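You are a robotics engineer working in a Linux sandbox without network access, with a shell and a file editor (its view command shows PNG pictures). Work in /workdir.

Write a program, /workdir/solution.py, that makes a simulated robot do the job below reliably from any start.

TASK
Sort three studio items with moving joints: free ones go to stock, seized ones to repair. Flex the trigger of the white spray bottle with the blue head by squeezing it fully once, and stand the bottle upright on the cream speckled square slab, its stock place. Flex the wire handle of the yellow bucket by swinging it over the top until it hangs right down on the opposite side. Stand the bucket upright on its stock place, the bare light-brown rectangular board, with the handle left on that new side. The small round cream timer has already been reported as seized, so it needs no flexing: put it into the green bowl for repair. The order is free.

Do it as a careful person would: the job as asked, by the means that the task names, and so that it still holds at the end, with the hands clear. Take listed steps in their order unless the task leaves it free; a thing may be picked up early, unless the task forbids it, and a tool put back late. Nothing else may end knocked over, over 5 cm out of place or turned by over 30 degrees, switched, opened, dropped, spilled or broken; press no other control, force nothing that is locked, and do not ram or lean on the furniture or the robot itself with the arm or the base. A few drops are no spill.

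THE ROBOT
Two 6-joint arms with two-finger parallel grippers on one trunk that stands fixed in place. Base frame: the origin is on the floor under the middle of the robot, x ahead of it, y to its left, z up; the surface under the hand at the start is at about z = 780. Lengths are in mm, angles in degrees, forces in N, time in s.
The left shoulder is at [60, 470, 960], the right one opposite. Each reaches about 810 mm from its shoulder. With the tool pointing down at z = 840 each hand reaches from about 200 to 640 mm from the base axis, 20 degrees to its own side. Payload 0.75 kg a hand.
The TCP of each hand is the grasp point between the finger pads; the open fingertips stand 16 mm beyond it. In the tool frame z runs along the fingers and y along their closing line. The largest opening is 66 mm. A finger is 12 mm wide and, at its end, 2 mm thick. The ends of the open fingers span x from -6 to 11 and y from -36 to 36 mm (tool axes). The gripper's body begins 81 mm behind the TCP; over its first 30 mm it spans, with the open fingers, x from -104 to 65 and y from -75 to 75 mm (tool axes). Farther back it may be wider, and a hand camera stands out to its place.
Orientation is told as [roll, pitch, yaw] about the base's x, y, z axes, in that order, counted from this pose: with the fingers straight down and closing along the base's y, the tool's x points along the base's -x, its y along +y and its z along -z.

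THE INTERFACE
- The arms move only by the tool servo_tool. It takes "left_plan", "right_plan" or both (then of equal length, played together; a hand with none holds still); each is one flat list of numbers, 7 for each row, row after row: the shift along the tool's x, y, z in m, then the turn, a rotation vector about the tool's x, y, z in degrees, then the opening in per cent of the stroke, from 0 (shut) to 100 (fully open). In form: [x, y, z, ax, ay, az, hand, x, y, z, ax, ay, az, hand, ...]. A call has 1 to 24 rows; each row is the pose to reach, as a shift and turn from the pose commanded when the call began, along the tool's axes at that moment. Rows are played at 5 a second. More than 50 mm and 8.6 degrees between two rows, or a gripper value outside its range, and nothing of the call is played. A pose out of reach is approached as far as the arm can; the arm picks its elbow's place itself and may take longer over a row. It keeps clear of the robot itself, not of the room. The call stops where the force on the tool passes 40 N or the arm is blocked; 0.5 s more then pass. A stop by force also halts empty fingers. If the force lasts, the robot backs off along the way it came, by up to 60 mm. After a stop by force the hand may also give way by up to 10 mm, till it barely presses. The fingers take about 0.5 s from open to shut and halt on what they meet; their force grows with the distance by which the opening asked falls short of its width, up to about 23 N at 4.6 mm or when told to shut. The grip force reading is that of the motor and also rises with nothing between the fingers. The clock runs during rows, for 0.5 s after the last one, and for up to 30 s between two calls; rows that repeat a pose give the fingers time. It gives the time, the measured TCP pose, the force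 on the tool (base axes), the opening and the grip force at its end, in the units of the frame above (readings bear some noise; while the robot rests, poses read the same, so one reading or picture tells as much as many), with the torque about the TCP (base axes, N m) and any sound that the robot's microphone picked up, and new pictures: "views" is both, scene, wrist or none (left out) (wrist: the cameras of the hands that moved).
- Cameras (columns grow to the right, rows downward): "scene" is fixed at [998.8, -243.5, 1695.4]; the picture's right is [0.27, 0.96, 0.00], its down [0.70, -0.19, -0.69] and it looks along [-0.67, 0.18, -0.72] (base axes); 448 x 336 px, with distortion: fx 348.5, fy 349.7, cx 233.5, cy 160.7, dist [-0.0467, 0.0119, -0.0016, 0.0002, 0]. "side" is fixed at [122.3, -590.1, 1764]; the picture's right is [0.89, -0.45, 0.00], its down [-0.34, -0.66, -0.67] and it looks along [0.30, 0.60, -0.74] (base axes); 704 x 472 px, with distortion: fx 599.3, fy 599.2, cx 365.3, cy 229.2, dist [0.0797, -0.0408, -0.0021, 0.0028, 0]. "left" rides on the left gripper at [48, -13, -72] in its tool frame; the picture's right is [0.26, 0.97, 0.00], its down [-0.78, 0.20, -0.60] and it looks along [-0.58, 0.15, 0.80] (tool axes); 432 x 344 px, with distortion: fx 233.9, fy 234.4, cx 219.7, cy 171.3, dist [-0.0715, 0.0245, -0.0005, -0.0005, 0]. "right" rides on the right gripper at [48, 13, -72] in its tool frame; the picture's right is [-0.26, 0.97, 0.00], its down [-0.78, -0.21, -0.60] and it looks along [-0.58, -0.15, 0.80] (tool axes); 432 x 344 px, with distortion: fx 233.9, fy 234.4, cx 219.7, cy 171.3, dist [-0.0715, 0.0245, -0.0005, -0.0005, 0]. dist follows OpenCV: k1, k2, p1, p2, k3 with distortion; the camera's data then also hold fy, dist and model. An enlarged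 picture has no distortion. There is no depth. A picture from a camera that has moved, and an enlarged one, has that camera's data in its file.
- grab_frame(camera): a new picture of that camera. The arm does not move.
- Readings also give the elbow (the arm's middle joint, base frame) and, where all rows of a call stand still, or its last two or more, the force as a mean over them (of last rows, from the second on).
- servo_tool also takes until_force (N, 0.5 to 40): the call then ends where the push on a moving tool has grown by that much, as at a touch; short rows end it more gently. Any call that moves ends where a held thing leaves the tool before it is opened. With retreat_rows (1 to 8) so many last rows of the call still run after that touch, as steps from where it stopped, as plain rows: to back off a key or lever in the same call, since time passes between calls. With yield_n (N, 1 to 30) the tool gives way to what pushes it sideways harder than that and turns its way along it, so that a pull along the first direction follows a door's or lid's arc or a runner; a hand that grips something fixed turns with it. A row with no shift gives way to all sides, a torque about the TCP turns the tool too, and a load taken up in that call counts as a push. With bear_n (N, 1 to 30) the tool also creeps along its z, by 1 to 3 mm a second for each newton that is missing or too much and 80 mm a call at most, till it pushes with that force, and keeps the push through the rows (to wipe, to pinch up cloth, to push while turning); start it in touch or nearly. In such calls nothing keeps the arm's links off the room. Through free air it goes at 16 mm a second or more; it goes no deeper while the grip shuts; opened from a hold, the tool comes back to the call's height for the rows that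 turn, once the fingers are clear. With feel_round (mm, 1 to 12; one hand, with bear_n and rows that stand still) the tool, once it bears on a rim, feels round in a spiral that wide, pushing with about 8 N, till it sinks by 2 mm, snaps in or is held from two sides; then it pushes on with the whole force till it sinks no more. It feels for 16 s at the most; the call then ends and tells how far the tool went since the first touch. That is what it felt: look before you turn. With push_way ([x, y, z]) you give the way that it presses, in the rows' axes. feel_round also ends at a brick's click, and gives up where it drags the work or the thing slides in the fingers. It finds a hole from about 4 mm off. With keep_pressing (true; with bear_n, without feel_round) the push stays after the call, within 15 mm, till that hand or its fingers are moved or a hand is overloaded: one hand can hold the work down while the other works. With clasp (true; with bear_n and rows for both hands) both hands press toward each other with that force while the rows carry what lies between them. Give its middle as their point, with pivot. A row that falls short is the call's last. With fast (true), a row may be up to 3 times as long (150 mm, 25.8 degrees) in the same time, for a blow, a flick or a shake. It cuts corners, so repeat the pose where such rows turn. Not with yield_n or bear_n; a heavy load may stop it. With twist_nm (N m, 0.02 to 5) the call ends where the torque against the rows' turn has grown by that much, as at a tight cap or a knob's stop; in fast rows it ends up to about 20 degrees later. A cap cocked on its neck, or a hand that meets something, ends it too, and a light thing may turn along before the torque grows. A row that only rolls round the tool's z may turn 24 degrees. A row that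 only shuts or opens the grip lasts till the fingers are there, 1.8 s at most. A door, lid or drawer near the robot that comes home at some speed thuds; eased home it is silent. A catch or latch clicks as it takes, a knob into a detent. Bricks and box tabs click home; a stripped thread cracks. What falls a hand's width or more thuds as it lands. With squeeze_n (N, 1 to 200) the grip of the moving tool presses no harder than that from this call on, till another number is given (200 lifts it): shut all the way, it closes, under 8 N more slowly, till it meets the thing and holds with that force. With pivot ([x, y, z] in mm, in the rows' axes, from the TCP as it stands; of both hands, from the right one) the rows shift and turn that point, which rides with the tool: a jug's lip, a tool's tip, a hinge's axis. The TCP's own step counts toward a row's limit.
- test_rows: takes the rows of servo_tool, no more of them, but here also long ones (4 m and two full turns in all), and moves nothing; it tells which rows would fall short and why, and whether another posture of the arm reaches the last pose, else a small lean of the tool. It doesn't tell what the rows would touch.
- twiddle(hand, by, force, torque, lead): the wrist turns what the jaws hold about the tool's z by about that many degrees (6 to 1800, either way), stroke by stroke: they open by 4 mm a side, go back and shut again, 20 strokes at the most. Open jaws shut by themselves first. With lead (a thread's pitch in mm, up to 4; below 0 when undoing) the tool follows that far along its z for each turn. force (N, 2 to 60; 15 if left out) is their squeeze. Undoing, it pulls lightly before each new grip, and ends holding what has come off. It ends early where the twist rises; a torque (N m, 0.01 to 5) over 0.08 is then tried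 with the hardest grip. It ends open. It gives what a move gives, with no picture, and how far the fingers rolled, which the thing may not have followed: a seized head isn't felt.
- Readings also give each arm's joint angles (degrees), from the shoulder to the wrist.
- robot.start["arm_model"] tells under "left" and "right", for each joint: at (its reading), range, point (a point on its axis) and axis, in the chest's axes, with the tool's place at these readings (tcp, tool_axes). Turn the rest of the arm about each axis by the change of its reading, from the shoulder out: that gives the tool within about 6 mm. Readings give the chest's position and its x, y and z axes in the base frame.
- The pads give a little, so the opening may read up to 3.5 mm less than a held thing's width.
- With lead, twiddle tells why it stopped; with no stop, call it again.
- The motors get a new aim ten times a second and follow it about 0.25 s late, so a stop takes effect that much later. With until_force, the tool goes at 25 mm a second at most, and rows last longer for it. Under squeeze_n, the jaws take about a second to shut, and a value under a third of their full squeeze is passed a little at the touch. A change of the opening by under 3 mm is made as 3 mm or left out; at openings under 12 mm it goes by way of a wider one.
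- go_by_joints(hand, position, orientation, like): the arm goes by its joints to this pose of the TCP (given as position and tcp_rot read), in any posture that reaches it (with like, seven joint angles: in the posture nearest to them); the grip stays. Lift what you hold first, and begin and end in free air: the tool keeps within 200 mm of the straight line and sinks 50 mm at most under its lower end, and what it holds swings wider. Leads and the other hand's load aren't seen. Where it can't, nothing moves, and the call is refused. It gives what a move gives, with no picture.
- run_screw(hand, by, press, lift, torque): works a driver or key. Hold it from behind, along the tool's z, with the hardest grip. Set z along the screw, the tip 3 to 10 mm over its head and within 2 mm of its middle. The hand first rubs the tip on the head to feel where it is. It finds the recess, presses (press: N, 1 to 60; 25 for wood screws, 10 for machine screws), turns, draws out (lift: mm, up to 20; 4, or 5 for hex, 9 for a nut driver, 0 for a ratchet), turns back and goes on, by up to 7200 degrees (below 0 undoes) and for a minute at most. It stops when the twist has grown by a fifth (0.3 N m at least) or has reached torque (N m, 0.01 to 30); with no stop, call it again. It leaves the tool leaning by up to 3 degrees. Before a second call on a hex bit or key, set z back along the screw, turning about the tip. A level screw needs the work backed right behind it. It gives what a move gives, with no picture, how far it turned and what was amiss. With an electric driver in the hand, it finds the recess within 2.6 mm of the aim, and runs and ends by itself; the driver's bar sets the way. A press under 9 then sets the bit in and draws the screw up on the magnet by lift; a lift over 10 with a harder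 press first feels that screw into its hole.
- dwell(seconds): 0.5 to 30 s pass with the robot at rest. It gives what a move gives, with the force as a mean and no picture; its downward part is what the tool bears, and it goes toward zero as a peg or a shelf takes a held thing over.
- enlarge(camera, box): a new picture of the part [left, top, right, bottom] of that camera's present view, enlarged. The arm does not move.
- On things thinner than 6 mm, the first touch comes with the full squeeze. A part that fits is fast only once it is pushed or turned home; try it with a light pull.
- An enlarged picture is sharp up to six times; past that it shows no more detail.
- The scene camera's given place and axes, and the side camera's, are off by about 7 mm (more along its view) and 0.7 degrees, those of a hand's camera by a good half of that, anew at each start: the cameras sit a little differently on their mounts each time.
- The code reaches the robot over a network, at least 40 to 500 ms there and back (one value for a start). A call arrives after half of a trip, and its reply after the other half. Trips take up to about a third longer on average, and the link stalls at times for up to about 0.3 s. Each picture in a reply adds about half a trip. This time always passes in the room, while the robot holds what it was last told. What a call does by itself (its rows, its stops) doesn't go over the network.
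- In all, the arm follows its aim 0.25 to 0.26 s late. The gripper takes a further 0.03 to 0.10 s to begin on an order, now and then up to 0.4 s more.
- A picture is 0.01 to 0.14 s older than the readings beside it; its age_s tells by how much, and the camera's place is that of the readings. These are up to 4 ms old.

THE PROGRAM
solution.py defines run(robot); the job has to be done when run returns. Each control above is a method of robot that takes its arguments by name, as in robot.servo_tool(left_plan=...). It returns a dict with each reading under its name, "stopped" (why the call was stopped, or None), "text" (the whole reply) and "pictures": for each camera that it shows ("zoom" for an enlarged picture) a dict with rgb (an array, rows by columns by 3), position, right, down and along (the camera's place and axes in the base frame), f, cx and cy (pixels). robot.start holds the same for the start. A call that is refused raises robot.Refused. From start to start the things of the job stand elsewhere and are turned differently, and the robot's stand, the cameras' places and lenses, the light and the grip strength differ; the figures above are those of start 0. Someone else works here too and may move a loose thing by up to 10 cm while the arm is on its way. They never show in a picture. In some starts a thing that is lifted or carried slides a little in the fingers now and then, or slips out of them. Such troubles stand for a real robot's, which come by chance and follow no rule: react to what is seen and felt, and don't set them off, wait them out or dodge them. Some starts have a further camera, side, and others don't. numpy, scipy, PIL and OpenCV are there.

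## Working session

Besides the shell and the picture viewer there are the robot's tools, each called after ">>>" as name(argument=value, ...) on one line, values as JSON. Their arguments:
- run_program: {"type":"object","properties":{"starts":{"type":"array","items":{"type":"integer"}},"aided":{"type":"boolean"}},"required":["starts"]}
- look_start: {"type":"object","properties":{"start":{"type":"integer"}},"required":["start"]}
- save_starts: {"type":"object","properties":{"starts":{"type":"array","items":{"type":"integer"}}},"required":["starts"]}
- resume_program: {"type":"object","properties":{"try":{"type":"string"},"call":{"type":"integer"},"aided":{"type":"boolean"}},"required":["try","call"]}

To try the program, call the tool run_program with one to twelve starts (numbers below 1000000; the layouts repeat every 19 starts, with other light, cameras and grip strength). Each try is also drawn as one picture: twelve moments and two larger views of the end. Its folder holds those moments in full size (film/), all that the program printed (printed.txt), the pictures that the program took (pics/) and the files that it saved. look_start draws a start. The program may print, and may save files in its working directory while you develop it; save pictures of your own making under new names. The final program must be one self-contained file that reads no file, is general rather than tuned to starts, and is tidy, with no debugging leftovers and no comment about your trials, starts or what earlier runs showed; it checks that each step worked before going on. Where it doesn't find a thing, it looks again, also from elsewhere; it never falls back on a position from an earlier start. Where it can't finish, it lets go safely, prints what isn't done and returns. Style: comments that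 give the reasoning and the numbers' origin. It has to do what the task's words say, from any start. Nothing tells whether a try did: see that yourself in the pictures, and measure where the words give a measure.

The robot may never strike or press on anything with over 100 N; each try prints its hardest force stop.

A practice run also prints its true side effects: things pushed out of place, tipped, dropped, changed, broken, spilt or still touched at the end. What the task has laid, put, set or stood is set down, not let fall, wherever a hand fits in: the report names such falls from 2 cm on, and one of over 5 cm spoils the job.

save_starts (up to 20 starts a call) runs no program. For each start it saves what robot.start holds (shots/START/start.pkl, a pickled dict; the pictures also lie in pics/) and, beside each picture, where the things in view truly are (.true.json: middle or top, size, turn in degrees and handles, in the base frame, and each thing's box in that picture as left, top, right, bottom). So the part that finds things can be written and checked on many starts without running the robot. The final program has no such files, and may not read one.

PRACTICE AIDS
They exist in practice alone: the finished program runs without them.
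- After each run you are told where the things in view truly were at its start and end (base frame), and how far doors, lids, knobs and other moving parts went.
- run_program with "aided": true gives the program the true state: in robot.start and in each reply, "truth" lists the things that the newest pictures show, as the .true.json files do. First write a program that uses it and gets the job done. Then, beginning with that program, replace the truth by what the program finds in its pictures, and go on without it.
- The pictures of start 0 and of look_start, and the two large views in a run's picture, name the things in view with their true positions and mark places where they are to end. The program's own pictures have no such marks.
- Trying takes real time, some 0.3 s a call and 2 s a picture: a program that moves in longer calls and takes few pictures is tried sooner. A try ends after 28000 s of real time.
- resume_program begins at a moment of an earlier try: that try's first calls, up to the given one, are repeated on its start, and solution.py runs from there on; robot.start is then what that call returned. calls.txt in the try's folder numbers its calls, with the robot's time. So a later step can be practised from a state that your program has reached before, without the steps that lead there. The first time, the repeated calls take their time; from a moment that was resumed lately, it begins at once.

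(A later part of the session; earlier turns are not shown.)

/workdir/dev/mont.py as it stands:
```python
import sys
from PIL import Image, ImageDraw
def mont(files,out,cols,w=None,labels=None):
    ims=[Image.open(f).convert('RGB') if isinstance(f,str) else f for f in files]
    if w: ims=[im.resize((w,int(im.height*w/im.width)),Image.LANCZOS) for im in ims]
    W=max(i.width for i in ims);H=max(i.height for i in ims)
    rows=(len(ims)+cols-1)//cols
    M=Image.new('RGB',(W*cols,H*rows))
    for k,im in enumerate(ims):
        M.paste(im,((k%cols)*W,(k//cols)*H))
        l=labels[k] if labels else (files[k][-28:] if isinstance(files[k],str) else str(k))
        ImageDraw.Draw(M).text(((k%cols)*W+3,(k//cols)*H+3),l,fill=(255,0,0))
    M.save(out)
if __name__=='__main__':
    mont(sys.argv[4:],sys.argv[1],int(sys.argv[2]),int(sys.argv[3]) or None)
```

```bash
cd /workdir/dev; wc -l parts/*.py; cat parts/76_bucket.py
```

```text
    9 parts/00_head.py
   99 parts/10_geom.py
  103 parts/20_shapes.py
  276 parts/30_vision.py
  101 parts/40_track.py
  207 parts/50_arm.py
  149 parts/60_survey.py
  143 parts/70_job.py
   85 parts/72_timer.py
  202 parts/74_bottle.py
  348 parts/76_bucket.py
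   31 parts/90_run.py
 1753 total
# ----------------------------------------------------------------------------------------
# The bucket: its handle is raised in the loose fork of the fingers, pinched at the top for
# the carry, and let down on the other side once the bucket stands on the board. Where the
# handle is out of reach, or is to stay as it hangs, the bucket is carried by its rim.
# ----------------------------------------------------------------------------------------

ROLLER_WIDTH, FORK_OPENING = 18.0, 30.0  # the width reads less behind the fingertips
RIM_WIDTH = 6.5
CARRY_HEIGHT = 32.0  # clears the board when the arm sags by 20 mm more; a slip falls little
FORK_DEPTH = 14.0  # how far the fingertips reach past the roller's axis
TIP_DEPTH = 1.5  # the same under the hanging handle: at -5 the roller rolls off, at 7 they meet the wall
# Leaning along the roller gives the arm reach; more than this brings the camera to the wire.
TOP_SLANT = 46.0
SLANTS = (-15, -35, -55, 15, 35, 50)  # at the start; those below 0 give the camera its best view


def fork(swing, tilt, slant, depth=FORK_DEPTH, along=0.0, ahead=0.0):
    """A station with a finger on either side of the roller. The fingers point at the hinge,
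    as for a swing of `tilt`, but lean by `slant` along the roller. `along` shifts them along
    it and `ahead` the way it swings. The middle of a pad lies 4 mm off the TCP."""
    tangent, axis, radial = rot_y(tilt).T
    cos, sin = np.cos(np.radians(slant)), np.sin(np.radians(slant))
    z = sin * axis - cos * radial
    rot = np.stack([np.cross(z, tangent), -tangent, z], 1)
    return roller_at(swing) + along * axis + ahead * tangent + rot @ (-4.15, 0, depth / cos - 16), rot


def lookout(side, face, slant):
    """A station that shows the roller against the bucket's yellow. The handle hangs at `side`
    (-1 or 1) or stands up (0); `face` is the side from which the hand comes."""
    return fork(side * HANDLE_STOP, face * 60, slant, -125 * np.cos(np.radians(slant)))


def entering(side, face, slant):
    """Rows (the arguments of fork) that get the roller between the open fingers: those from
    which the bucket is watched, and the rest."""
    if not side:
        return [(0, face * 65, slant, depth) for depth in (-58, -25, -14, -1)], [(0, face * 65, slant)]
    # A hanging handle is too near the wall for the fork. One fingertip lifts it past the rim,
    # toward the roller's end, where the wall curves away and leaves 5 mm more room.
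    stop, level, end = side * HANDLE_STOP, side * 90, -28 * np.sign(slant)
    looks = [(stop, level, slant, depth, end, -15 * side) for depth in (-58, -25, -14, TIP_DEPTH)]
    lift = [(side * swing, level, slant, TIP_DEPTH, end, -23 * side) for swing in np.linspace(91, 72, 10)]
    return looks, lift + [(side * 68, side * 80, slant, FORK_DEPTH, end / 2, -23 * side),
                          (side * 60, side * 65, slant, FORK_DEPTH, 0, -5 * side)]


def raising(side, face, slant, tilt):
    """Rows of (swing, tilt, slant) up to the top."""
    return np.linspace((side * 60, face * 65, slant), (0, tilt, TOP_SLANT), 19)[1:]


def lowering(side, tilt):
    """Rows of (swing, tilt, slant) down to where the lower finger nears the rim."""
    return np.linspace((0, tilt, TOP_SLANT), (side * 65, side * 58, TOP_SLANT), 19)[1:]


def leaving(side):
    """The lower finger sinks on while it slides out from under the roller."""
    return np.linspace((side * 66, side * 59, TOP_SLANT, 12), (side * 78, side * 66, TOP_SLANT, -30), 10)


def forks(*runs):
    return [fork(*row) for rows in runs for row in rows]


def at_rim(roll):
    """Stations for pinching the rim at -x from above, along the wall, which leans by 6.7 degrees."""
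    return [(vec(-102 - 0.117 * z, 0, z), aim(0, 83.3, roll)) for z in (380, 330, 295, 236)]


def match_handle(view, placed, pose, side):
    """(score, yaw, swing) of the roller's best match, within 60 degrees of the pose's turn."""
    found, moves = [(0, 0, 0)], np.mgrid[-9:10:3, 0:1, -9:10:3].reshape(3, -1).T.astype(float)
    for yaw, swing in itertools.product(pose[3] + np.arange(-60, 61, 3),
                                        [side * HANDLE_STOP] if side else (-8, -4, 0, 4, 8)):
        rot, shift = placed(np.r_[pose[:3], yaw, pose[4:]])
        roller = shift + rot @ roller_at(swing)
        if side * rot[:, 0] @ roller <= 0:  # else it is behind the bucket
            found.append((sweep(view, ROLLER, rot, roller, moves @ rot.T, 3).max(), yaw, swing))
    return max(found)


class HandleTrack(Track):
    """The bucket while its handle moves with the fingers. The wrist turns by 100 degrees and
    more meanwhile, and the readings' error changes by more than the fork is deep."""

    misses = 0  # looks in a row that have not shown the roller

    def follow(self, view, swing, along=4):
        """Refines the track by the roller, which tells nothing along its swing, and the rim."""
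        self.drift(view)
        seen = self.seen_by(view)

        def placed(x):
            rot, shift = seen(x[:7])
            return rot @ rot_y(x[7]), shift + rot @ roller_at(x[7])

        mean, found = np.r_[self.x, swing], []
        rot, shift = placed(mean)
        moves = np.mgrid[-12:12.1:1.2, 0:1, -12:12.1:1.2].reshape(3, -1).T
        for y in range(-along, along + 1, 4):
            if (shift + rot @ (0, y, 0))[2] > 60:  # any nearer, and its end would be at the lens
                score = sweep(view, ROLLER, rot, shift + rot @ (0, y, 0), moves @ rot.T, 1.3)
                score -= 0.005 * abs(moves[:, 2]) + 0.002 * abs(y)
                found.append((score.max(), *moves[np.argmax(score)] + (0, y, 0)))
        score, ahead, y, out = max(found, default=(0, 0, 0, 0))
        start = mean + np.r_[rot_z(self.yaw) @ rot_y(swing) @ (0, y, out), 0, 0, 0, 0,
                             np.degrees(ahead / HANDLE_RADIUS)]
        x, cov, self.support = fit(view, ROLLER, placed, start, mean, block_diag(self.cov, 30**2), 1.5)
        self.misses += 1
        if score + self.support > 0.95:  # the roller mostly scores over 1.3
            self.x, self.cov, self.misses = x[:7], cov[:7, :7], 0
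        x, cov, support = fit(view, BUCKET, seen, self.x, self.x, self.cov, 6)
        if support > 0.25:
            self.x, self.cov = x, cov


class BucketJob(Job):
    title = "bucket handle swung over and bucket on the board"
    # The bucket's turn is told so that its handle started on side -1 and is to end on side 1.
    yaw, side = None, -1
    pinches = 0
    # The two places known to be free for it, and their heights; "spot" is where it first stood.
    levels = {"board": BOARD_TOP, "spot": 0.0}

    def attempt(self):
        survey = self.survey
        for _ in range(5):
            survey.confirm("board")
            survey.find("bucket")
            survey.seen.setdefault("spot", survey.seen["bucket"])
            if norm(survey.way("bucket", "board")) < 100:
                survey.find("bucket", BOARD_TOP)
            swing = self.find_handle()
            if self.side == 1 and self.on_board():
                return self.go_home()
            pose = np.r_[survey.place("bucket")[:3], self.yaw]
            plan = self.side != 1 and self.swing_plan(pose)
            if plan:
                self.swing_over(swing, *plan)
            else:
                self.carry_by_rim(*self.rim_plan(pose))
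            self.withdraw()
        raise Trouble("the bucket is not in the middle of the board")

    def on_board(self):
        """Its foot is 102 mm in radius; the board reaches 120 and 140 mm from its middle."""
        off = self.survey.way("bucket", "board") @ rot_z(self.survey.place("board")[3])
        return abs(off[0]) < 16 and abs(off[1]) < 26

    def stood_on(self, goal, yaw):
        return np.r_[self.survey.place(goal)[:2], TABLE_Z + self.levels[goal], yaw]

    def find_handle(self):
        """Looks where the handle is likeliest, then elsewhere. Returns its swing."""
        if self.yaw is None:
            places = [(-1, yaw) for yaw in (0, 80, -80, 180)]
        else:
            places = [(side, self.yaw) for side in sorted((1, -1, 0), key=lambda side: side != self.side)]
        for side, yaw in places:
            for view, pose, placed in self.views_of_handle(side, yaw):
                score, seen_yaw, swing = match_handle(view, placed, pose, side)
                if score > 0.67:  # the roller mostly scores over 0.7, chance fits up to 0.62
                    self.yaw, self.side = seen_yaw, side
                    self.survey.raised = None if side else seen_yaw
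                    return swing
        if self.side == -1:
            self.yaw = None
        raise Trouble("the bucket's handle is not to be seen")

    def views_of_handle(self, side, yaw):
        """Pictures that would show the handle at `side`, with the bucket's pose in each."""
        if side == 1:  # it hangs away from the robot, where the hands see it badly
            for zoom, pose in self.survey.close_ups(BUCKET, "bucket"):
                yield zoom, np.r_[pose[:3], yaw], standing(zoom)
        place = self.survey.place("bucket")[:3]
        for slant, arm, sign, face in itertools.product(
                SLANTS, self.arms_by_distance(place), (1, -1), [side] if side else (-1, 1)):
            station = lookout(sign * side, sign * face, slant)
            pose = placed_at(np.r_[place, yaw + 90 - 90 * sign], [station])
            path = postures_for(arm.hand, pose, SPARES[1], self.survey.obstacles())
            if path:
                self.set_out(arm, path[0])
                track = self.pick_out("bucket", BUCKET, np.r_[place, yaw])
                yield track.last, np.r_[track.pos, yaw, track.x[4:]], Track.seen_by(track.last)
                return

    def swing_plan(self, pose):
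        """An arm, the fork's leans, and where to let the handle down, or None. With sign -1
        all stations are taken in the bucket's frame turned half round. The board's far side
        is at the end of the arm's reach, so the bucket is turned a little on the way."""
        obstacles = self.survey.obstacles(but="bucket")
        for goal, spare, arm, sign, slant, tilt in itertools.product(
                self.levels, SPARES, self.arms_by_distance(pose), (1, -1), SLANTS, (-35, 35)):
            side, start = sign * self.side, pose + (0, 0, 0, 90 - 90 * sign)
            face = side or np.sign(tilt)
            looks, lift = entering(side, face, slant)
            top = [fork(0, tilt, TOP_SLANT)]
            up = placed_at(start, [lookout(side, face, slant)]
                           + forks(looks, lift[::3], raising(side, face, slant, tilt)[::3]) + top)
            postures = postures_for(arm.hand, up, spare, obstacles)
            if not postures:
                continue
            down, options = top + forks(lowering(sign, tilt)[::3], leaving(sign)[::3]), []
            for twist in range(-60, 61, 5):
                end = self.stood_on(goal, start[3] + twist)
                way = [placed_at(p + (0, 0, CARRY_HEIGHT, 0), top)[0] for p in between(start, end)]
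                path = postures_for(arm.hand, way + placed_at(end, down), spare, obstacles)
                if path and postures_for(arm.hand, up + way, spare, obstacles):
                    # Wanted: the elbow well bent, and then the least turn.
                    options.append((min(60, *(q[2] for q in path)) - 0.1 * abs(twist), twist))
            if options:
                return arm, postures[0], start, sign, slant, tilt, goal, max(options)[1]
        return None

    def rim_plan(self, pose):
        """A carry to the board or, with the handle still to be swung, to where that can be
        done. The pinch is on the half of the rim that is free of the wire, and each time a
        finger's width or two from the last, which may have met one of the wall's ribs."""
        obstacles = self.survey.obstacles(but="bucket")
        free_side = 180 * (self.side == -1) + (0, 10, -10)[self.pinches % 3]
        self.pinches += 1
        for spare, goal, twist in itertools.product(SPARES[1:], ["board"] if self.side == 1 else self.levels,
                                                    (0, -25, 25, -50, 50, -80, 80)):
            for arm, aside, roll in itertools.product(self.arms_by_distance(pose),
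                                                      (0, 30, -30, 55, -55), (90, -90)):
                start = pose + (0, 0, 0, free_side + aside)
                end, stations = self.stood_on(goal, start[3] + twist), at_rim(roll)
                way = [placed_at(p + (0, 0, CARRY_HEIGHT, 0), stations)[-1] for p in between(start, end)]
                path = postures_for(arm.hand, placed_at(start, stations) + way
                                    + placed_at(end, stations[:1:-1]), spare, obstacles)
                if path:
                    if self.side == 1 or self.swing_plan(self.stood_on(goal, pose[3] + twist)):
                        return arm, path[0], start, stations, goal, twist
                    break
        raise Trouble("no arm can take the bucket to the board")

    def swing_over(self, swing, arm, posture, start, sign, slant, tilt, goal, twist):
        side = sign * self.side
        face = side or np.sign(tilt)
        self.set_out(arm, posture)
        track = self.pick_out("bucket", bucket_with_handle(sign * swing), start, HandleTrack)
        looks, lift = entering(side, face, slant)
        self.come_near(track, forks(looks[:-1]), 1.2)
        arm.move(*track.to_hand(*fork(*looks[-1])), step=6, within=1.2)
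        self.watch(track, "bucket", 8)
        self.side = 0
        self.yaw = self.survey.raised = track.yaw + 90 - 90 * sign
        trail = []
        self.turn_handle(track, lift[:-2], 5, trail)
        self.turn_handle(track, lift[-2:], 1, trail)
        arm.fingers(FORK_OPENING)
        self.turn_handle(track, raising(side, face, slant, tilt), 2, trail)
        top = fork(0, tilt, TOP_SLANT)
        for _ in range(2):
            arm.move(*track.to_hand(*top), step=6, within=2)
            track.follow(arm.look(), 0)
        self.stand_on(goal, twist, track, top, "handle")
        self.let_go(FORK_OPENING)
        track.cov = track.cov + np.diag([12, 12, 3, 2, 0, 0, 0]) ** 2
        track.follow(arm.look(), 0, along=32)
        self.turn_handle(track, lowering(sign, tilt), 2)
        self.guide(track, leaving(sign))
        self.side = 1
        arm.move(arm.pos - 40 * arm.rot[:, 2], arm.rot)

    def come_near(self, track, stations, within):
        """From close by, a bucket that has been pushed toward the hand can pass for one that
        has not, so the fixed cameras are asked, too."""
        self.close_in(track, "bucket", stations, within)
        if not self.survey.confirm("bucket"):
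            raise Trouble("the bucket is no longer where it was")

    def guide(self, track, rows):
        """Takes the fork through the rows. Returns the postures on the way."""
        path = [self.arm.q]
        for station in forks(rows):
            goal = self.arm.joints_for(*track.to_hand(*station), path[-1])
            way = norm(forward(self.arm.hand, goal)[0] - forward(self.arm.hand, path[-1])[0])
            path += list(np.linspace(path[-1], goal, int(way / 9) + 2)[1:])
        self.arm.follow(path[1:])
        return path

    def turn_handle(self, track, rows, every, trail=None):
        """Looks after `every` so many rows. Given the `trail` of postures so far, the hand goes
        back along it if the roller stays away, for a finger may be lifting the rim instead."""
        for first in range(0, len(rows), every):
            part = rows[first:first + every]
            path = self.guide(track, part)
            track.follow(self.arm.look(), part[-1][0])
            if trail is not None:
                trail += path
                if track.misses > 1:  # a finger may hide it for one look
                    self.arm.follow(trail[::-1], STROKE)
                    raise Trouble("the handle does not come up with the fingers")

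    def carry_by_rim(self, arm, posture, start, stations, goal, twist):
        self.set_out(arm, posture)
        track = self.pick_out("bucket", BUCKET, start)
        self.come_near(track, stations[1:-1], 3.0)
        self.stand_on(goal, twist, track, stations[-1], "rim")
        self.let_go(STROKE)

    def stand_on(self, goal, twist, track, grip, part):
        """Pinches handle or rim at the station `grip`, and stands the bucket on the goal."""
        arm, survey = self.arm, self.survey
        survey.confirm("board")
        under = survey.place("bucket")[2] - TABLE_Z
        arm.move(*track.to_hand(*grip), step=8, within=2)
        if part == "handle":
            self.pick_up(part, ROLLER_WIDTH, CARRY_HEIGHT - under)
        else:  # held by one side, it sags by 5 degrees: the hand lifts more, and tips back
            self.pick_up(part, RIM_WIDTH, CARRY_HEIGHT - under + 12)
            grip = (grip[0], rot_y(-5) @ grip[1])
            self.carry(arm.pos, track.to_hand(*grip)[1], step=5)
        track.x[:4] += np.r_[survey.way("bucket", goal) + (self.levels[goal] - under) * UP, twist]
        self.yaw += twist / 2  # the best guess, should it slip out on the way
        pos, rot = track.to_hand(*grip)
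        self.carry(np.r_[pos[:2], arm.pos[2]], rot, step=11)
        self.yaw += twist / 2
        if survey.raised is not None:
            survey.raised = self.yaw
        survey.seen["bucket"] = {"hand": self.stood_on(goal, self.yaw)}
        self.hang_plumb(goal, track, grip, rot_z(track.yaw)[:, 1] * (part == "handle"))
        self.set_down(track.to_hand(*grip)[0][2])

    def hang_plumb(self, goal, track, grip, hinge):
        """The pads hold the bucket at whatever lean the hand has taken on, and 5 degrees put
        the foot 35 mm aside. So the hand is set right by what the fixed cameras see."""
        arm = self.arm
        for _ in range(3):
            arm.robot.dwell(seconds=1.5)  # the bucket stops swinging
            self.survey.confirm("board")
            seen = self.survey.hanging(BUCKET, goal, CARRY_HEIGHT)
            if seen is None:
                return
            off, lean = seen
            lean -= (lean @ hinge) * hinge  # about the hinge it hangs freely
            off += np.cross(np.radians(lean), rot_z(track.yaw) @ grip[0]) * (1, 1, 0)
            if norm(off) < 6 and norm(lean) < 1.5:
                return
            track.x[:3] -= off
            track.x[4:] += lean
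            pos, rot = track.to_hand(*grip)
            self.carry(np.r_[pos[:2], arm.pos[2]], rot, step=6)
```

```bash
cd /workdir; cat runs/071_start314/log.txt | cut -c1-260 | sed -n '150,260p'; ls runs/071_start314 | head -100 | tr '\n' ' '
```

```text
249 272s match_handle 0 0.5328297479309896 [0.64, 6.53, -8.0]
251 272s match_handle 1 0.5328297479309896 [0.4, 45.53, 93.0]
253 272s match_handle 1 0.5328297479309896 [0, 0, 0]
254 276s travel right p [ 154.1 -196.6 1085. ] q [103.  -3. 109. -52. 107.  21.] gap 66.0 grip 0.1 F [1.7 2.3 4. ]
255 276s   track bucket True [ 420.  -221.4  786.     0.5    0.2    1.9   -0.9] sup 0.76
255 276s match_handle -1 0.5328297479309896 [0.38, -59.47, -93.0]
255 276s PRINT bucket handle swung over and bucket on the board: the bucket's handle is not to be seen; looking again
256 278s fingers right (66.0,) {} p [ 154.  -197.4 1083.9] q [103.  -3. 109. -52. 107.  21.] gap 66.0 grip 0.0 F [2.2 1.3 4.4]
259 286s travel right p [ 300.6 -470.  1159.9] q [  0. -19.  90.   0. 109.  -0.] gap 66.0 grip 0.0 F [6.5 1.8 8.5]
261 286s confirm board True
263 286s   sight scene bucket 0.92 [ 413.6 -234.5  780.3    1.6] err [ -4.4 -14.5]
265 286s   sight side bucket 0.78 [ 415.4 -233.3  779.9  -13.3] err [ -2.6 -13.3]
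266 293s travel right p [ 296.7 -195.9 1235.7] q [ 78.  -4.  80. -62. 100. -19.] gap 66.0 grip 0.2 F [ -3.8 -13.6 -10.1]
267 293s   track bucket True [ 428.  -233.9  782.9    0.5    0.1    1.2   -0.1] sup 0.53
267 293s match_handle 0 0.5328297479309896 [0.62, 6.53, -8.0]
269 293s match_handle 1 0.5328297479309896 [0.41, 45.53, 93.0]
271 293s match_handle 1 0.5328297479309896 [0, 0, 0]
272 297s travel right p [ 150.9 -194.2 1084.2] q [103.  -3. 108. -52. 107.  21.] gap 66.0 grip 0.1 F [1.3 0.7 4.8]
273 297s   track bucket True [ 419.8 -220.9  785.7    0.4    0.2    2.    -0.9] sup 0.77
273 297s match_handle -1 0.5328297479309896 [0.38, -59.47, -93.0]
273 297s PRINT bucket handle swung over and bucket on the board: the bucket's handle is not to be seen; looking again
274 299s fingers right (66.0,) {} p [ 150.8 -195.  1084. ] q [103.  -3. 108. -52. 107.  21.] gap 66.0 grip 0.1 F [ 2.1 -0.5  3.6]
277 307s travel right p [ 300.2 -466.  1158.3] q [  1. -19.  91.   0. 109.   1.] gap 66.0 grip 0.0 F [9.7 1.  8.5]
279 307s confirm board True
281 307s   sight scene bucket 0.91 [ 413.7 -234.6  780.3    5.7] err [ -4.3 -14.6]
283 307s   sight side bucket 0.78 [ 415.4 -233.3  780.   -15.8] err [ -2.6 -13.3]
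284 313s travel right p [ 294.9 -197.  1234.5] q [ 78.  -4.  81. -62. 101. -18.] gap 66.0 grip 0.0 F [ -4.2 -12.7  -9.6]
285 313s   track bucket True [ 431.3 -231.8  781.9    0.5    0.3    1.1   -0.1] sup 0.53
285 313s match_handle 0 0.5328297479309896 [0.64, 6.53, -8.0]
287 313s match_handle 1 0.5328297479309896 [0.41, 45.53, 93.0]
289 313s match_handle 1 0.5328297479309896 [0, 0, 0]
290 317s travel right p [ 154.8 -193.4 1086.9] q [102.  -3. 108. -53. 106.  20.] gap 66.0 grip 0.0 F [2.1 2.1 5.6]
291 317s   track bucket True [ 419.8 -221.2  786.1    0.5    0.3    1.9   -0.9] sup 0.76
291 317s match_handle -1 0.5328297479309896 [0.36, -59.47, -93.0]
291 317s PRINT bucket handle swung over and bucket on the board: the bucket's handle is not to be seen; looking again
292 320s fingers right (66.0,) {} p [ 154.6 -193.6 1086.4] q [103.  -3. 108. -53. 106.  21.] gap 66.0 grip 0.0 F [1.5 3.  4.4]
295 327s travel right p [ 301.1 -469.4 1159.8] q [ -0. -19.  90.   0. 109.  -0.] gap 66.0 grip 0.0 F [8.4 1.3 6.1]
297 327s confirm board True
299 327s   sight scene bucket 0.92 [ 413.7 -234.6  780.3    3.4] err [ -4.3 -14.6]
301 327s   sight side bucket 0.78 [ 415.4 -233.3  779.9  -14.4] err [ -2.6 -13.3]
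302 334s travel right p [ 295.2 -195.8 1237. ] q [ 78.  -4.  80. -63. 101. -19.] gap 66.0 grip 0.0 F [ -4.3 -12.6  -9.6]
303 334s   track bucket True [ 430.9 -232.3  782.7    0.5    0.5    1.    -0.1] sup 0.51
303 334s match_handle 0 0.5328297479309896 [0.64, 6.53, -8.0]
305 334s match_handle 1 0.5328297479309896 [0.4, 45.53, 93.0]
307 334s match_handle 1 0.5328297479309896 [0, 0, 0]
308 338s travel right p [ 154.7 -192.2 1087.6] q [102.  -2. 108. -53. 107.  20.] gap 66.0 grip 0.0 F [2.5 2.7 5.3]
309 338s   track bucket True [ 419.7 -221.5  785.7    0.5    0.3    2.    -0.9] sup 0.75
309 338s match_handle -1 0.5328297479309896 [0.34, -59.47, -93.0]
309 338s PRINT bucket handle swung over and bucket on the board: the bucket's handle is not to be seen; looking again
310 340s fingers right (66.0,) {} p [ 154.5 -192.4 1087.2] q [102.  -2. 108. -53. 107.  20.] gap 66.0 grip 0.0 F [0.9 0.4 3.1]
313 348s travel right p [ 298.6 -470.  1162. ] q [  0. -20.  90.   0. 109.   0.] gap 66.0 grip 0.1 F [-1.7  2.3 -2.6]
315 348s confirm board True
317 348s   sight scene bucket 0.92 [ 413.6 -234.5  780.3    5.8] err [ -4.4 -14.5]
319 348s   sight side bucket 0.78 [ 415.4 -233.4  779.9  -12.8] err [ -2.6 -13.4]
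320 354s travel right p [ 297.  -198.1 1237. ] q [ 78.  -4.  80. -62. 100. -19.] gap 66.0 grip 0.0 F [ -2.5 -14.1 -11.5]
321 354s   track bucket True [ 425.9 -234.1  783.     0.6    0.2    1.4   -0.1] sup 0.52
321 354s match_handle 0 0.5328297479309896 [0.63, 6.53, -8.0]
323 354s match_handle 1 0.5328297479309896 [0.4, 45.53, 93.0]
325 354s match_handle 1 0.5328297479309896 [0, 0, 0]
326 358s travel right p [ 154.6 -190.1 1083.1] q [102.  -2. 108. -53. 106.  21.] gap 66.0 grip 0.0 F [1.9 2.1 5.3]
327 358s   track bucket True [ 419.5 -221.   785.4    0.5    0.2    2.    -0.9] sup 0.75
327 358s match_handle -1 0.5328297479309896 [0.36, -59.47, -93.0]
327 358s PRINT bucket handle swung over and bucket on the board: the bucket's handle is not to be seen; looking again
328 360s fingers right (66.0,) {} p [ 154.5 -190.4 1082.7] q [102.  -2. 108. -53. 106.  21.] gap 66.0 grip 0.0 F [ 1.2 -0.5  3.5]
331 368s travel right p [ 297.8 -471.4 1160. ] q [ -0. -20.  91.   0. 109.  -0.] gap 66.0 grip 0.1 F [ 1.5  2.2 -1. ]
333 368s confirm board True
335 368s   sight scene bucket 0.92 [ 413.6 -234.6  780.3    2.8] err [ -4.4 -14.6]
337 368s   sight side bucket 0.78 [ 415.5 -233.3  779.9  -12.9] err [ -2.5 -13.3]
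338 374s travel right p [ 296.7 -196.6 1235.7] q [ 78.  -4.  80. -62. 100. -18.] gap 66.0 grip 0.1 F [ -3.9 -12.4  -8.8]
339 374s   track bucket True [ 432.8 -232.5  782.     0.6    0.4    0.9   -0.1] sup 0.52
339 374s match_handle 0 0.5328297479309896 [0.64, 6.53, -8.0]
341 374s match_handle 1 0.5328297479309896 [0.41, 45.53, 93.0]
343 374s match_handle 1 0.5328297479309896 [0, 0, 0]
344 378s travel right p [ 154.5 -193.2 1086.5] q [103.  -3. 108. -53. 106.  20.] gap 66.0 grip 0.0 F [2.4 2.2 4.8]
345 378s   track bucket True [ 419.9 -221.1  785.9    0.5    0.2    1.9   -0.9] sup 0.76
345 378s match_handle -1 0.5328297479309896 [0.37, -59.47, -93.0]
345 378s PRINT bucket handle swung over and bucket on the board: the bucket's handle is not to be seen; looking again
346 381s fingers right (66.0,) {} p [ 154.4 -193.8 1085.3] q [103.  -3. 108. -53. 106.  20.] gap 66.0 grip 0.0 F [1.5 0.9 4.1]
349 389s travel right p [ 297.9 -468.5 1159.1] q [  0. -20.  91.   0. 109.   0.] gap 66.0 grip 0.2 F [9.4 1.9 6.6]
351 389s confirm board True
353 389s   sight scene bucket 0.91 [ 413.7 -234.6  780.3    3.1] err [ -4.3 -14.6]
355 389s   sight side bucket 0.77 [ 415.4 -233.5  780.   -17.5] err [ -2.6 -13.5]
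356 395s travel right p [ 296.5 -197.4 1241.1] q [ 78.  -4.  80. -63. 101. -19.] gap 66.0 grip 0.1 F [ -2.3 -13.5 -10.8]
357 395s   track bucket True [ 429.  -234.8  781.3    0.6    0.     1.3   -0.2] sup 0.52
357 395s match_handle 0 0.5328297479309896 [0.66, 9.53, -8.0]
359 395s match_handle 1 0.5328297479309896 [0.41, 45.53, 93.0]
361 395s match_handle 1 0.5328297479309896 [0, 0, 0]
362 399s travel right p [ 152.9 -195.9 1083.7] q [103.  -3. 109. -52. 106.  21.] gap 66.0 grip 0.0 F [2.1 1.5 4.4]
363 399s   track bucket True [ 420.2 -221.4  786.5    0.5    0.3    1.8   -1. ] sup 0.76
363 399s match_handle -1 0.5328297479309896 [0.36, -59.47, -93.0]
363 399s PRINT bucket handle swung over and bucket on the board: the bucket's handle is not to be seen; looking again
364 401s fingers right (66.0,) {} p [ 152.8 -196.2 1083.2] q [103.  -3. 109. -52. 107.  21.] gap 66.0 grip 0.1 F [ 2.  -0.5  3. ]
367 409s travel right p [ 299.7 -470.7 1160.9] q [ -0. -19.  90.  -0. 109.  -1.] gap 66.0 grip 0.1 F [6.5 1.2 5.9]
367 409s PRINT NOT done: bucket handle swung over and bucket on the board
calls.txt film film.png log.txt pics printed.txt solution.py spy.pkl v036.jpg v038.jpg v041.jpg v044.jpg v046.jpg v054.jpg v056.jpg v067.jpg v081.jpg v083.jpg v085.jpg v087.jpg v091.jpg v103.jpg v107.jpg v123.jpg v126.jpg v129.jpg v181.jpg v183.jpg v185.jpg v187.jpg v191.jpg v195.jpg v197.jpg v199.jpg v201.jpg v203.jpg v207.jpg v209.jpg v211.jpg v213.jpg v215.jpg v217.jpg v219.jpg v221.jpg v223.jpg v226.jpg v229.jpg v249.jpg v251.jpg v253.jpg v255.jpg v267.jpg v269.jpg v271.jpg v273.jpg v285.jpg v287.jpg v289.jpg v291.jpg v303.jpg v305.jpg v307.jpg v309.jpg v321.jpg v323.jpg v325.jpg v327.jpg v339.jpg v341.jpg v343.jpg v345.jpg v357.jpg v359.jpg v361.jpg v363.jpg 
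```

```bash
cd /workdir/dev; cat parts/70_job.py parts/60_survey.py parts/40_track.py
```

```text
# ----------------------------------------------------------------------------------------
# What the three jobs share. A station is a tool pose (point, axes) in a thing's own frame.
# ----------------------------------------------------------------------------------------

# Degrees kept free at each joint's stop when planning. The widest leaves 30 mm of reach for
# the errors of cameras and readings; narrower ones are taken only if nothing else will do.
SPARES = (12, 7, 3)
# A load may stand this much sooner than expected: it may have slid, and the readings err.
# Any more could be the bowl's rim, which is 44 mm over its floor.
LEEWAY = 37.0


def placed_at(pose, stations):
    frame = rot_z(pose[3])
    return [(pose[:3] + frame @ point, frame @ rot) for point, rot in stations]


def between(a, b, count=6):
    """Poses (x, y, z, yaw) of a thing along a straight carry."""
    return np.linspace(a, np.r_[b[:3], a[3] + wrap(b[3] - a[3])], count)


class Job:
    """Base of the three jobs: attempt() does what is left to do, or raises Trouble."""

    def __init__(self, arms, survey):
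        self.arms, self.survey = arms, survey
        self.arm = None  # the arm that is at work
        self.origin = None  # the pose at which it picked up what it holds

    def arms_by_distance(self, pose):
        return sorted(self.arms.values(), key=lambda arm: norm(pose[:3] - SHOULDER[arm.hand]))

    def set_out(self, arm, posture, opening=STROKE):
        if self.arm is not arm:
            self.go_home()
        self.arm = arm
        arm.travel(posture, self.survey.obstacles(), opening)

    def watch(self, track, name, reach, held=None):
        if not track.update(self.arm.look(held), reach):
            raise Trouble(f"the {name} is no longer where it was")

    def pick_out(self, name, shape, pose, kind=Track):
        """The first look at a thing; returns its track. The errors of fixed camera and hand can
        add up to 60 mm and put it behind a finger, so if need be the hand looks again from where
        it shows over the fingertips. If it has truly been moved, the plan no longer holds."""
        arm = self.arm
        for _ in range(2):
            track = kind(shape, pose)
            seen = track.update(arm.look(), 80)
            if (not seen or norm(track.pos - pose[:3]) > 30) and not self.survey.confirm(name):
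                break
            if seen:
                return track
            arm.move(arm.pos - arm.rot @ (30, 0, 30), arm.rot)
        raise Trouble(f"the {name} is not where it was seen")

    def close_in(self, track, name, stations, within, held=None):
        """Goes from station to station, looking again at each. At the last it stays until a
        new picture finds the tool `within` mm of its aim, so the thing is at rest, too."""
        for station in stations[:-1]:
            self.arm.move(*track.to_hand(*station), within=4)
            self.watch(track, name, 18, held)
        for _ in range(4):
            self.arm.move(*track.to_hand(*stations[-1]), step=12, within=within)
            self.watch(track, name, 12, held)
            off = norm(track.to_hand(*stations[-1])[0] - self.arm.pos)
            if off < 1.3 * within:
                return
        if off > 3 * within:
            raise Trouble(f"the hand does not settle at the {name}")

    def pick_up(self, name, width, height):
        """Shuts the fingers on something `width` wide (the pads give by up to 3.5 mm)."""
        arm = self.arm
        arm.fingers(0)
        if not width - 5 < arm.gap < width + 3:
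            raise Trouble(f"the fingers missed the {name}")
        self.origin = (arm.pos, arm.rot, arm.gap, height)
        self.carry(arm.pos + height * UP, arm.rot, step=8)

    def holds(self):
        return self.origin is not None and abs(self.arm.gap - self.origin[2]) < min(6, self.origin[2] / 2)

    def carry(self, pos, rot, step=14):
        self.arm.move(pos, rot, step, within=3)
        if not self.holds():
            raise Trouble("the load has slipped out")

    def set_down(self, level):
        """Lowers the load till it is felt to stand, which should be with the TCP at `level`.
        The arm gives about 3 mm for each newton, so the command must go well below that."""
        arm = self.arm
        # The first centimetre goes unfelt: the joints' friction changes sides there.
        arm.follow(arm.line(arm.pos - max(8, arm.pos[2] - level - LEEWAY - 5) * UP, arm.rot, 6))
        height = np.inf
        for _ in range(3):  # friction, or the edge of a leaning foot, stops it only once
            arm.play(arm.line(np.r_[arm.pos[:2], level - 40], arm.rot, 3), until_force=6)
            if height - arm.pos[2] < 3:
                break
            height = arm.pos[2]
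        arm.ease()
        if arm.pos[2] > level + LEEWAY:
            raise Trouble("the load came to rest too high")

    def let_go(self, opening):
        self.origin = None
        self.arm.fingers(opening)
        if self.arm.gap < opening - 5:
            self.arm.fingers(opening)

    def withdraw(self):
        """Draws the fingers straight back, as far as the arm can, and goes home."""
        arm = self.arm
        for back in (90, 60, 30):
            if inverse(arm.hand, arm.pos - back * arm.rot[:, 2], arm.rot):
                arm.move(arm.pos - back * arm.rot[:, 2], arm.rot, step=14)
                break
        self.go_home()

    def go_home(self):
        if self.arm is not None:
            self.arm.travel(self.arm.home, self.survey.obstacles())
        self.arm = None

    def recover(self):
        """Puts back what is still held and clears the hand away."""
        arm = self.arm
        if arm is None:
            return
        try:
            if self.holds():
                pos, rot, _, height = self.origin
                self.carry(np.r_[arm.pos[:2], max(arm.pos[2], pos[2] + height)], arm.rot)
                self.carry(np.r_[pos[:2], arm.pos[2]], rot)
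                self.set_down(pos[2])
        except Trouble as trouble:
            print(trouble)
        self.let_go(min(STROKE, arm.gap + 14))
        self.withdraw()


# ----------------------------------------------------------------------------------------
# Where the things are
# ----------------------------------------------------------------------------------------

THINGS = {"timer": TIMER, "bowl": BOWL, "bottle": BOTTLE, "slab": SLAB, "bucket": BUCKET, "board": BOARD}
# Radius and height of an upright cylinder round each thing that an arm could strike.
BULK = {"timer": (TIMER_RADIUS, TIMER_HEIGHT), "bowl": (BOWL_RADIUS, BOWL_FLOOR + TIMER_HEIGHT),
        "bottle": (60.0, 204.0), "bucket": (HANDLE_RADIUS + 5, BUCKET_HEIGHT)}
WORK_MIDDLE, WORK_HALF = vec(450, 0, TABLE_Z), (300, 600)  # the table within the arms' reach
# Quality of a sighting: true ones mostly score over SURE, chance fits under LIKELY.
SURE, LIKELY, FAINT = 0.7, 0.55, 0.4


class Survey:
    """Finds things with the fixed cameras, and with the hands' where those fail. A camera
    places everything up to 35 mm off, but all alike; so each camera's sightings are kept
    apart, and the way from a thing to its goal is taken within one camera."""

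    def __init__(self, robot, arms):
        self.robot, self.arms = robot, arms
        pictures = robot.start["pictures"]
        self.tints = {camera: View(pic).tint for camera, pic in pictures.items()}
        self.fixed = [camera for camera in pictures if camera not in arms]
        self.seen = {}
        self.raised = None  # the bucket's turn, while its handle may be standing up

    def place(self, name):
        """[x, y, z, yaw]: the mean of the sightings, with the turn of the best."""
        poses = list(self.seen[name].values())
        return np.r_[np.mean(poses, axis=0)[:3], poses[0][3]]

    def way(self, name, goal):
        """The level shift that takes one thing onto another."""
        ways = [self.seen[goal][c] - pose for c, pose in self.seen[name].items() if c in self.seen[goal]]
        return np.mean(ways or [self.place(goal) - self.place(name)], axis=0)[:3] * (1, 1, 0)

    def obstacles(self, but=None):
        found = [(*self.place(name)[:2], radius, TABLE_Z + height)
                 for name, (radius, height) in BULK.items() if name in self.seen and name != but]
        if self.raised is not None and but != "bucket":
            for y in (-110, -55, 0, 55, 110):
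                x, y, z = rot_z(self.raised) @ (0, y, np.sqrt(160**2 - y**2)) + self.place("bucket")[:3]
                found.append((x, y, 30, z + HINGE_HEIGHT))
        return found

    def look(self, camera):
        return View(self.robot.grab_frame(camera=camera)["pictures"][camera], self.tints[camera])

    def close_up(self, camera, view, shape, pose):
        rot, shift = standing(view)(pose)
        uv = view.pixels(np.concatenate([corners for _, corners in shape.parts]) @ rot.T + shift)
        middle = (uv.min(0) + uv.max(0)) / 2
        half = np.maximum(0.65 * np.ptp(uv, axis=0).max(), view.size / 14)
        box = np.r_[np.clip(middle - half, 0, view.size - 20), np.clip(middle + half, 20, view.size)]
        reply = self.robot.enlarge(camera=camera, box=[int(v) for v in box])
        return View(reply["pictures"]["zoom"], self.tints[camera])

    def close_ups(self, shape, name, height=0.0):
        """For each fixed camera that has seen a thing: an enlarged picture of a shape `height`
        over its place, and that pose."""
        for camera, pose in list(self.seen[name].items()):
            if camera in self.fixed:
                pose = pose + (0, 0, height, 0)
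                yield self.close_up(camera, self.look(camera), shape, pose), pose

    def check(self, camera, view, shape, pose, half, yaw=None):
        """(quality, pose) of the best match near a pose, in an enlarged picture."""
        zoom, z = self.close_up(camera, view, shape, pose), pose[2]
        score, pose = search(zoom, shape, pose, (half, half), yaw)[0]
        for _ in range(2):  # the second round starts nearer, and so finds the finer edges
            pose, _, support = fit(zoom, shape, standing(zoom), pose, np.r_[pose[:2], z, pose[3]],
                                   np.diag([20, 20, 1, 15]) ** 2, shape.grain)
        return (score + support) / 2, pose

    def sight(self, camera, shape, middle, half, yaw=None):
        """(quality, pose) of the best match in one camera."""
        view, found = self.look(camera), [(0.0, None)]
        for score, pose in search(view, shape, middle, half, yaw):
            if score > 0.1 and found[-1][0] < SURE:
                found.append(self.check(camera, view, shape, pose, 30, yaw))
        return max(found, key=lambda item: item[0])

    def hanging(self, shape, goal, height):
        """The level offset of a hanging thing's foot from a goal, and its lean (a rotation
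        vector), or None if no fixed camera shows it well."""
        found = []
        for zoom, pose in self.close_ups(shape, goal, height):
            x = np.r_[search(zoom, shape, pose, (60, 60))[0][1][:3], 0, 0]

            def placed(x):
                return zoom.rot.T @ turn([*x[3:], 0]), zoom.rot.T @ (x[:3] - zoom.pos)

            for _ in range(2):
                x, _, support = fit(zoom, shape, placed, x, np.r_[pose[:3], 0, 0],
                                    np.diag([40, 40, 20, 4, 4]) ** 2, shape.grain)
            if support > LIKELY:
                found.append((np.r_[x[:2] - pose[:2], 0], np.r_[x[3:], 0]))
        return np.mean(found, axis=0) if found else None

    def note(self, name, sightings, least):
        """Keeps the best sighting, if it is good enough, and those that agree with it. A faint
        one is kept only if the fixed cameras have none better."""
        ranked = sorted(sightings.items(), key=lambda item: -item[1][0])
        quality, best = ranked[0][1]
        if quality < least:
            return False
        fair = np.clip(max(sightings[camera][0] for camera in self.fixed), FAINT, LIKELY)
        self.seen[name] = {camera: pose for camera, (score, pose) in ranked
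                           if score >= fair and norm(pose[:2] - best[:2]) < 70
                           and THINGS[name].turned_alike(pose[3], best[3])}
        return True

    def confirm(self, name):
        """Makes sure of a thing that may be partly hidden by now, without moving an arm. Such
        a one is measured badly, and two edges of the board fit crosswise as well; so its old
        place stands unless one nearby, turned alike, fits clearly better. Returns whether it does."""
        if name not in self.seen:
            self.find(name)
            return False
        shape, place, best = THINGS[name], self.place(name), 0.0
        for camera, pose in self.seen[name].items():
            if camera in self.fixed and best < LIKELY:
                quality, now = self.check(camera, self.look(camera), shape, pose, 8, place[3])
                best = max(best, quality if norm(now[:2] - pose[:2]) < 20 else 0.0)
        if best >= LIKELY:
            return True
        sightings = {camera: self.sight(camera, shape, place, (130, 130), place[3]) for camera in self.fixed}
        self.note(name, sightings, max(LIKELY, best + 0.15))
        return norm(self.place(name)[:2] - place[:2]) < 25

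    def find(self, name, rise=0.0):
        """Looks everywhere for a thing whose foot is `rise` over the table."""
        where = (THINGS[name], WORK_MIDDLE + rise * UP, WORK_HALF)
        sightings = {camera: self.sight(camera, *where) for camera in self.fixed}
        if self.note(name, sightings, LIKELY):
            return self.place(name)
        for inward, arm in itertools.product((45, 15), self.arms.values()):
            # The start's posture, turned inward and with the camera tipped farther down.
            arm.travel(arm.home + (inward, 0, 0, 0, 10, 0), self.obstacles())
            sightings[arm.hand, inward] = self.sight(arm.hand, *where)
            sightings.update({camera: self.sight(camera, *where) for camera in self.fixed})
            arm.travel(arm.home, self.obstacles())
            if self.note(name, sightings, LIKELY):
                return self.place(name)
        if not self.note(name, sightings, FAINT):
            raise Trouble(f"the {name} is not to be seen")
        return self.place(name)


class Eye:
    """A hand camera. Its place on the gripper is a few millimetres off the one it reports,
    so it is measured once against the fingertips."""

    def __init__(self, pic, pos, rot, gap):
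        view = View(pic)
        self.tint = view.tint
        self.told = (rot.T @ (view.pos - pos), rot.T @ view.rot)
        fingers = finger_shape(gap)

        def placed(x):
            mount = turn(x[3:]) @ self.told[1]
            return mount.T, -mount.T @ (self.told[0] + self.told[1] @ x[:3])

        # It errs by about 2.5 mm across its view and twice that along it: four times as far is searched.
        moves = np.mgrid[-10:11, -10:11, -20:21:2].reshape(3, -1).T.astype(float)
        score = sweep(view, fingers, *placed(np.zeros(6)), -moves, 1.5)
        x, _, self.support = fit(view, fingers, placed, np.r_[moves[np.argmax(score)], 0, 0, 0],
                                 np.zeros(6), np.diag([3, 3, 6, 0.3, 0.3, 0.3]) ** 2, 1.5)
        self.pos, self.rot = self.told[0] + self.told[1] @ x[:3], turn(x[3:]) @ self.told[1]

    def view(self, pic, gap, held=None):
        """The picture with the camera's true place on the tool, and the tool's read pose."""
        view = View(pic, self.tint)
        rot = view.rot @ self.told[1].T
        view.tcp = view.pos - rot @ self.told[0]
        view.pos, view.rot = view.tcp + rot @ self.pos, rot @ self.rot
        view.cover(finger_shape(gap), self.rot.T, -self.rot.T @ self.pos)
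        if held:
            shape, axes, origin = held
            view.cover(shape, self.rot.T @ axes, self.rot.T @ (origin - self.pos))
        return view


class Track:
    """Where a standing thing is as one hand has to reckon it. The hand truly lies up to
    40 mm and 6 degrees from its readings, but that error changes slowly. So the state is
    the thing's place in the frame of the readings (x, y, z, yaw) and the turn that takes
    the read tool axes to the true ones; each picture refines both."""

    def __init__(self, shape, pose):
        self.shape = shape
        self.x = np.r_[pose, 0.0, 0.0, 0.0]
        self.cov = np.diag([20, 20, 12, 2.5, 2.5, 2.5, 2.5]) ** 2
        self.last = None

    @property
    def pos(self):
        return self.x[:3]

    @property
    def yaw(self):
        return self.x[3]

    def to_hand(self, point, rot, pose=None):
        """The pose to read for the tool to be truly at `point` of the thing, with axes `rot`
        in the thing's frame; with `pose`, for the thing standing there instead."""
        pose = self.x if pose is None else pose
        frame = rot_z(pose[3])
        return pose[:3] + frame @ point, turn(-self.x[4:]) @ frame @ rot

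    @staticmethod
    def seen_by(view):
        def placed(x):
            true = turn(x[4:])
            rot = true @ view.rot
            return rot.T @ rot_z(x[3]), rot.T @ (x[:3] - view.tcp - true @ (view.pos - view.tcp))
        return placed

    def drift(self, view):
        """The error of the readings drifts with the way the hand has gone since the last look."""
        if self.last is not None:
            way = norm(view.tcp - self.last.tcp) + 3 * norm(rotvec_of(view.rot @ self.last.rot.T))
            self.cov = self.cov + np.diag([0.7 + 0.04 * way] * 3 + [0.2] + [0.3 + 0.006 * way] * 3) ** 2
        self.last = view

    def update(self, view, reach):
        """Looks for the thing within `reach` mm of where it was. Returns whether it is seen."""
        placed, first = self.seen_by(view), self.last is None
        self.drift(view)
        grain = max(0.6 * self.shape.grain, reach / 20)
        side = np.arange(-reach, reach + 1, grain)
        moves = np.array(np.meshgrid(side, side, side[abs(side) <= 30])).reshape(3, -1).T
        score = sweep(view, self.shape, *placed(self.x), moves @ turn(self.x[4:]) @ view.rot, grain)
        score -= 0.0007 * np.linalg.norm(moves * (1, 1, 3), axis=1)
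        # A picture tells distance worst, so the best match of each 25 mm of distance is fitted.
        ray = self.pos + rot_z(self.yaw) @ self.shape.core.mean(0) - view.pos
        layers, fits = np.round(moves @ ray / norm(ray) / 25), []
        best = [moves[np.argmax(np.where(layers == layer, score, -1))]
                for layer in np.unique(layers[score >= min(score.max(), 0.5 * score.max())])]
        for move in [np.zeros(3), *best]:
            # Farther off than drift explains, the thing has been moved, and maybe turned.
            far = norm(move) * (norm(move) > 10)
            cov = self.cov + np.diag([far, far, min(far, 5), 0 if first else 0.2 * far, 0, 0, 0]) ** 2
            fits.append(fit(view, self.shape, placed, self.x + np.r_[move, 0, 0, 0, 0], self.x, cov, grain))
        x, cov, self.support = max(fits, key=lambda found: found[2] - 0.001 * norm(found[0] - self.x))
        if self.support > 0.35:
            self.x, self.cov = x, cov
        return self.support > 0.35
```

```bash
cd /workdir/dev; python3 mont.py m.png 2 480 ../runs/071_start314/v249.jpg ../runs/071_start314/v251.jpg ../runs/071_start314/v253.jpg ../runs/071_start314/v255.jpg; ls ../runs/071_start314/pics | sed -n '1,400p' | tr '\n' ' ' | cut -c1-3000; cat ../runs/071_start314/calls.txt | sed -n '228,260p' | cut -c1-200
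```

```text
000_left.json 000_left.png 000_right.json 000_right.png 000_scene.json 000_scene.png 000_side.json 000_side.png 001_scene.json 001_scene.png 002_zoom.json 002_zoom.png 003_side.json 003_side.png 004_zoom.json 004_zoom.png 005_scene.json 005_scene.png 006_zoom.json 006_zoom.png 007_side.json 007_side.png 008_zoom.json 008_zoom.png 009_scene.json 009_scene.png 010_zoom.json 010_zoom.png 011_zoom.json 011_zoom.png 012_zoom.json 012_zoom.png 013_side.json 013_side.png 014_zoom.json 014_zoom.png 015_scene.json 015_scene.png 016_zoom.json 016_zoom.png 017_zoom.json 017_zoom.png 018_zoom.json 018_zoom.png 019_side.json 019_side.png 020_zoom.json 020_zoom.png 021_scene.json 021_scene.png 022_zoom.json 022_zoom.png 023_side.json 023_side.png 024_zoom.json 024_zoom.png 025_scene.json 025_scene.png 026_zoom.json 026_zoom.png 027_side.json 027_side.png 028_zoom.json 028_zoom.png 029_scene.json 029_scene.png 030_zoom.json 030_zoom.png 031_scene.json 031_scene.png 032_zoom.json 032_zoom.png 033_side.json 033_side.png 034_zoom.json 034_zoom.png 036_left.json 036_left.png 039_left.json 039_left.png 042_left.json 042_left.png 046_left.json 046_left.png 048_left.json 048_left.png 052_left.json 052_left.png 055_scene.json 055_scene.png 057_left.json 057_left.png 060_left.json 060_left.png 067_scene.json 067_scene.png 069_left.json 069_left.png 073_left.json 073_left.png 076_side.json 076_side.png 077_zoom.json 077_zoom.png 078_scene.json 078_scene.png 079_zoom.json 079_zoom.png 080_zoom.json 080_zoom.png 081_zoom.json 081_zoom.png 082_side.json 082_side.png 083_zoom.json 083_zoom.png 089_left.json 089_left.png 091_left.json 091_left.png 093_left.json 093_left.png 096_left.json 096_left.png 100_left.json 100_left.png 106_left.json 106_left.png 109_left.json 109_left.png 111_left.json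 111_left.png 114_left.json 114_left.png 119_left.json 119_left.png 126_side.json 126_side.png 127_zoom.json 127_zoom.png 128_scene.json 128_scene.png 129_zoom.json 129_zoom.png 130_zoom.json 130_zoom.png 131_zoom.json 131_zoom.png 132_side.json 132_side.png 133_zoom.json 133_zoom.png 139_left.json 139_left.png 142_left.json 142_left.png 145_left.json 145_left.png 150_left.json 150_left.png 153_scene.json 153_scene.png 154_left.json 154_left.png 157_left.json 157_left.png 160_left.json 160_left.png 163_left.json 163_left.png 164_side.json 164_side.png 165_zoom.json 165_zoom.png 170_scene.json 170_scene.png 173_left.json 173_left.png 179_side.json 179_side.png 180_zoom.json 180_zoom.png 181_scene.json 181_scene.png 182_zoom.json 182_zoom.png 183_zoom.json 183_zoom.png 184_zoom.json 184_zoom.png 185_side.json 185_side.png 186_zoom.json 186_zoom.png 187_scene.json 187_scene.png 188_zoom.json 188_zoom.png 189_zoom.json 189_zoom.png 190_zoom.json 190_zoom.png 191_side.json 191_side.png 192_zoom.json 192_zoom.png 193_scene.json 193_scene.png 194_zoom.json 194_zoom.png 195_scene.json 195_scene.png 196_zoom.json 196_zoom.png 197_side.json 197_side.png 198_zoom.json 198_zoom.png 200_right.json 20
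228 247.9 s servo_tool
229 248.1 s grab_frame
230 248.4 s grab_frame
231 248.6 s enlarge
232 249.8 s servo_tool
233 250.9 s servo_tool
234 252.8 s servo_tool
235 252.9 s grab_frame
236 255.1 s servo_tool
237 256.9 s servo_tool
238 258.7 s servo_tool
239 258.9 s grab_frame
240 261.5 s servo_tool
241 265.9 s servo_tool
242 266.1 s grab_frame
243 266.3 s enlarge
244 266.6 s grab_frame
245 266.9 s enlarge
246 267.1 s grab_frame
247 267.4 s enlarge
248 272.2 s servo_tool
249 272.4 s grab_frame
250 273.0 s grab_frame
251 273.2 s enlarge
252 273.5 s grab_frame
253 273.8 s enlarge
254 276.3 s servo_tool
255 276.5 s grab_frame
256 278.4 s servo_tool
257 278.6 s grab_frame
258 280.9 s servo_tool
259 286.4 s servo_tool
260 286.7 s grab_frame
```

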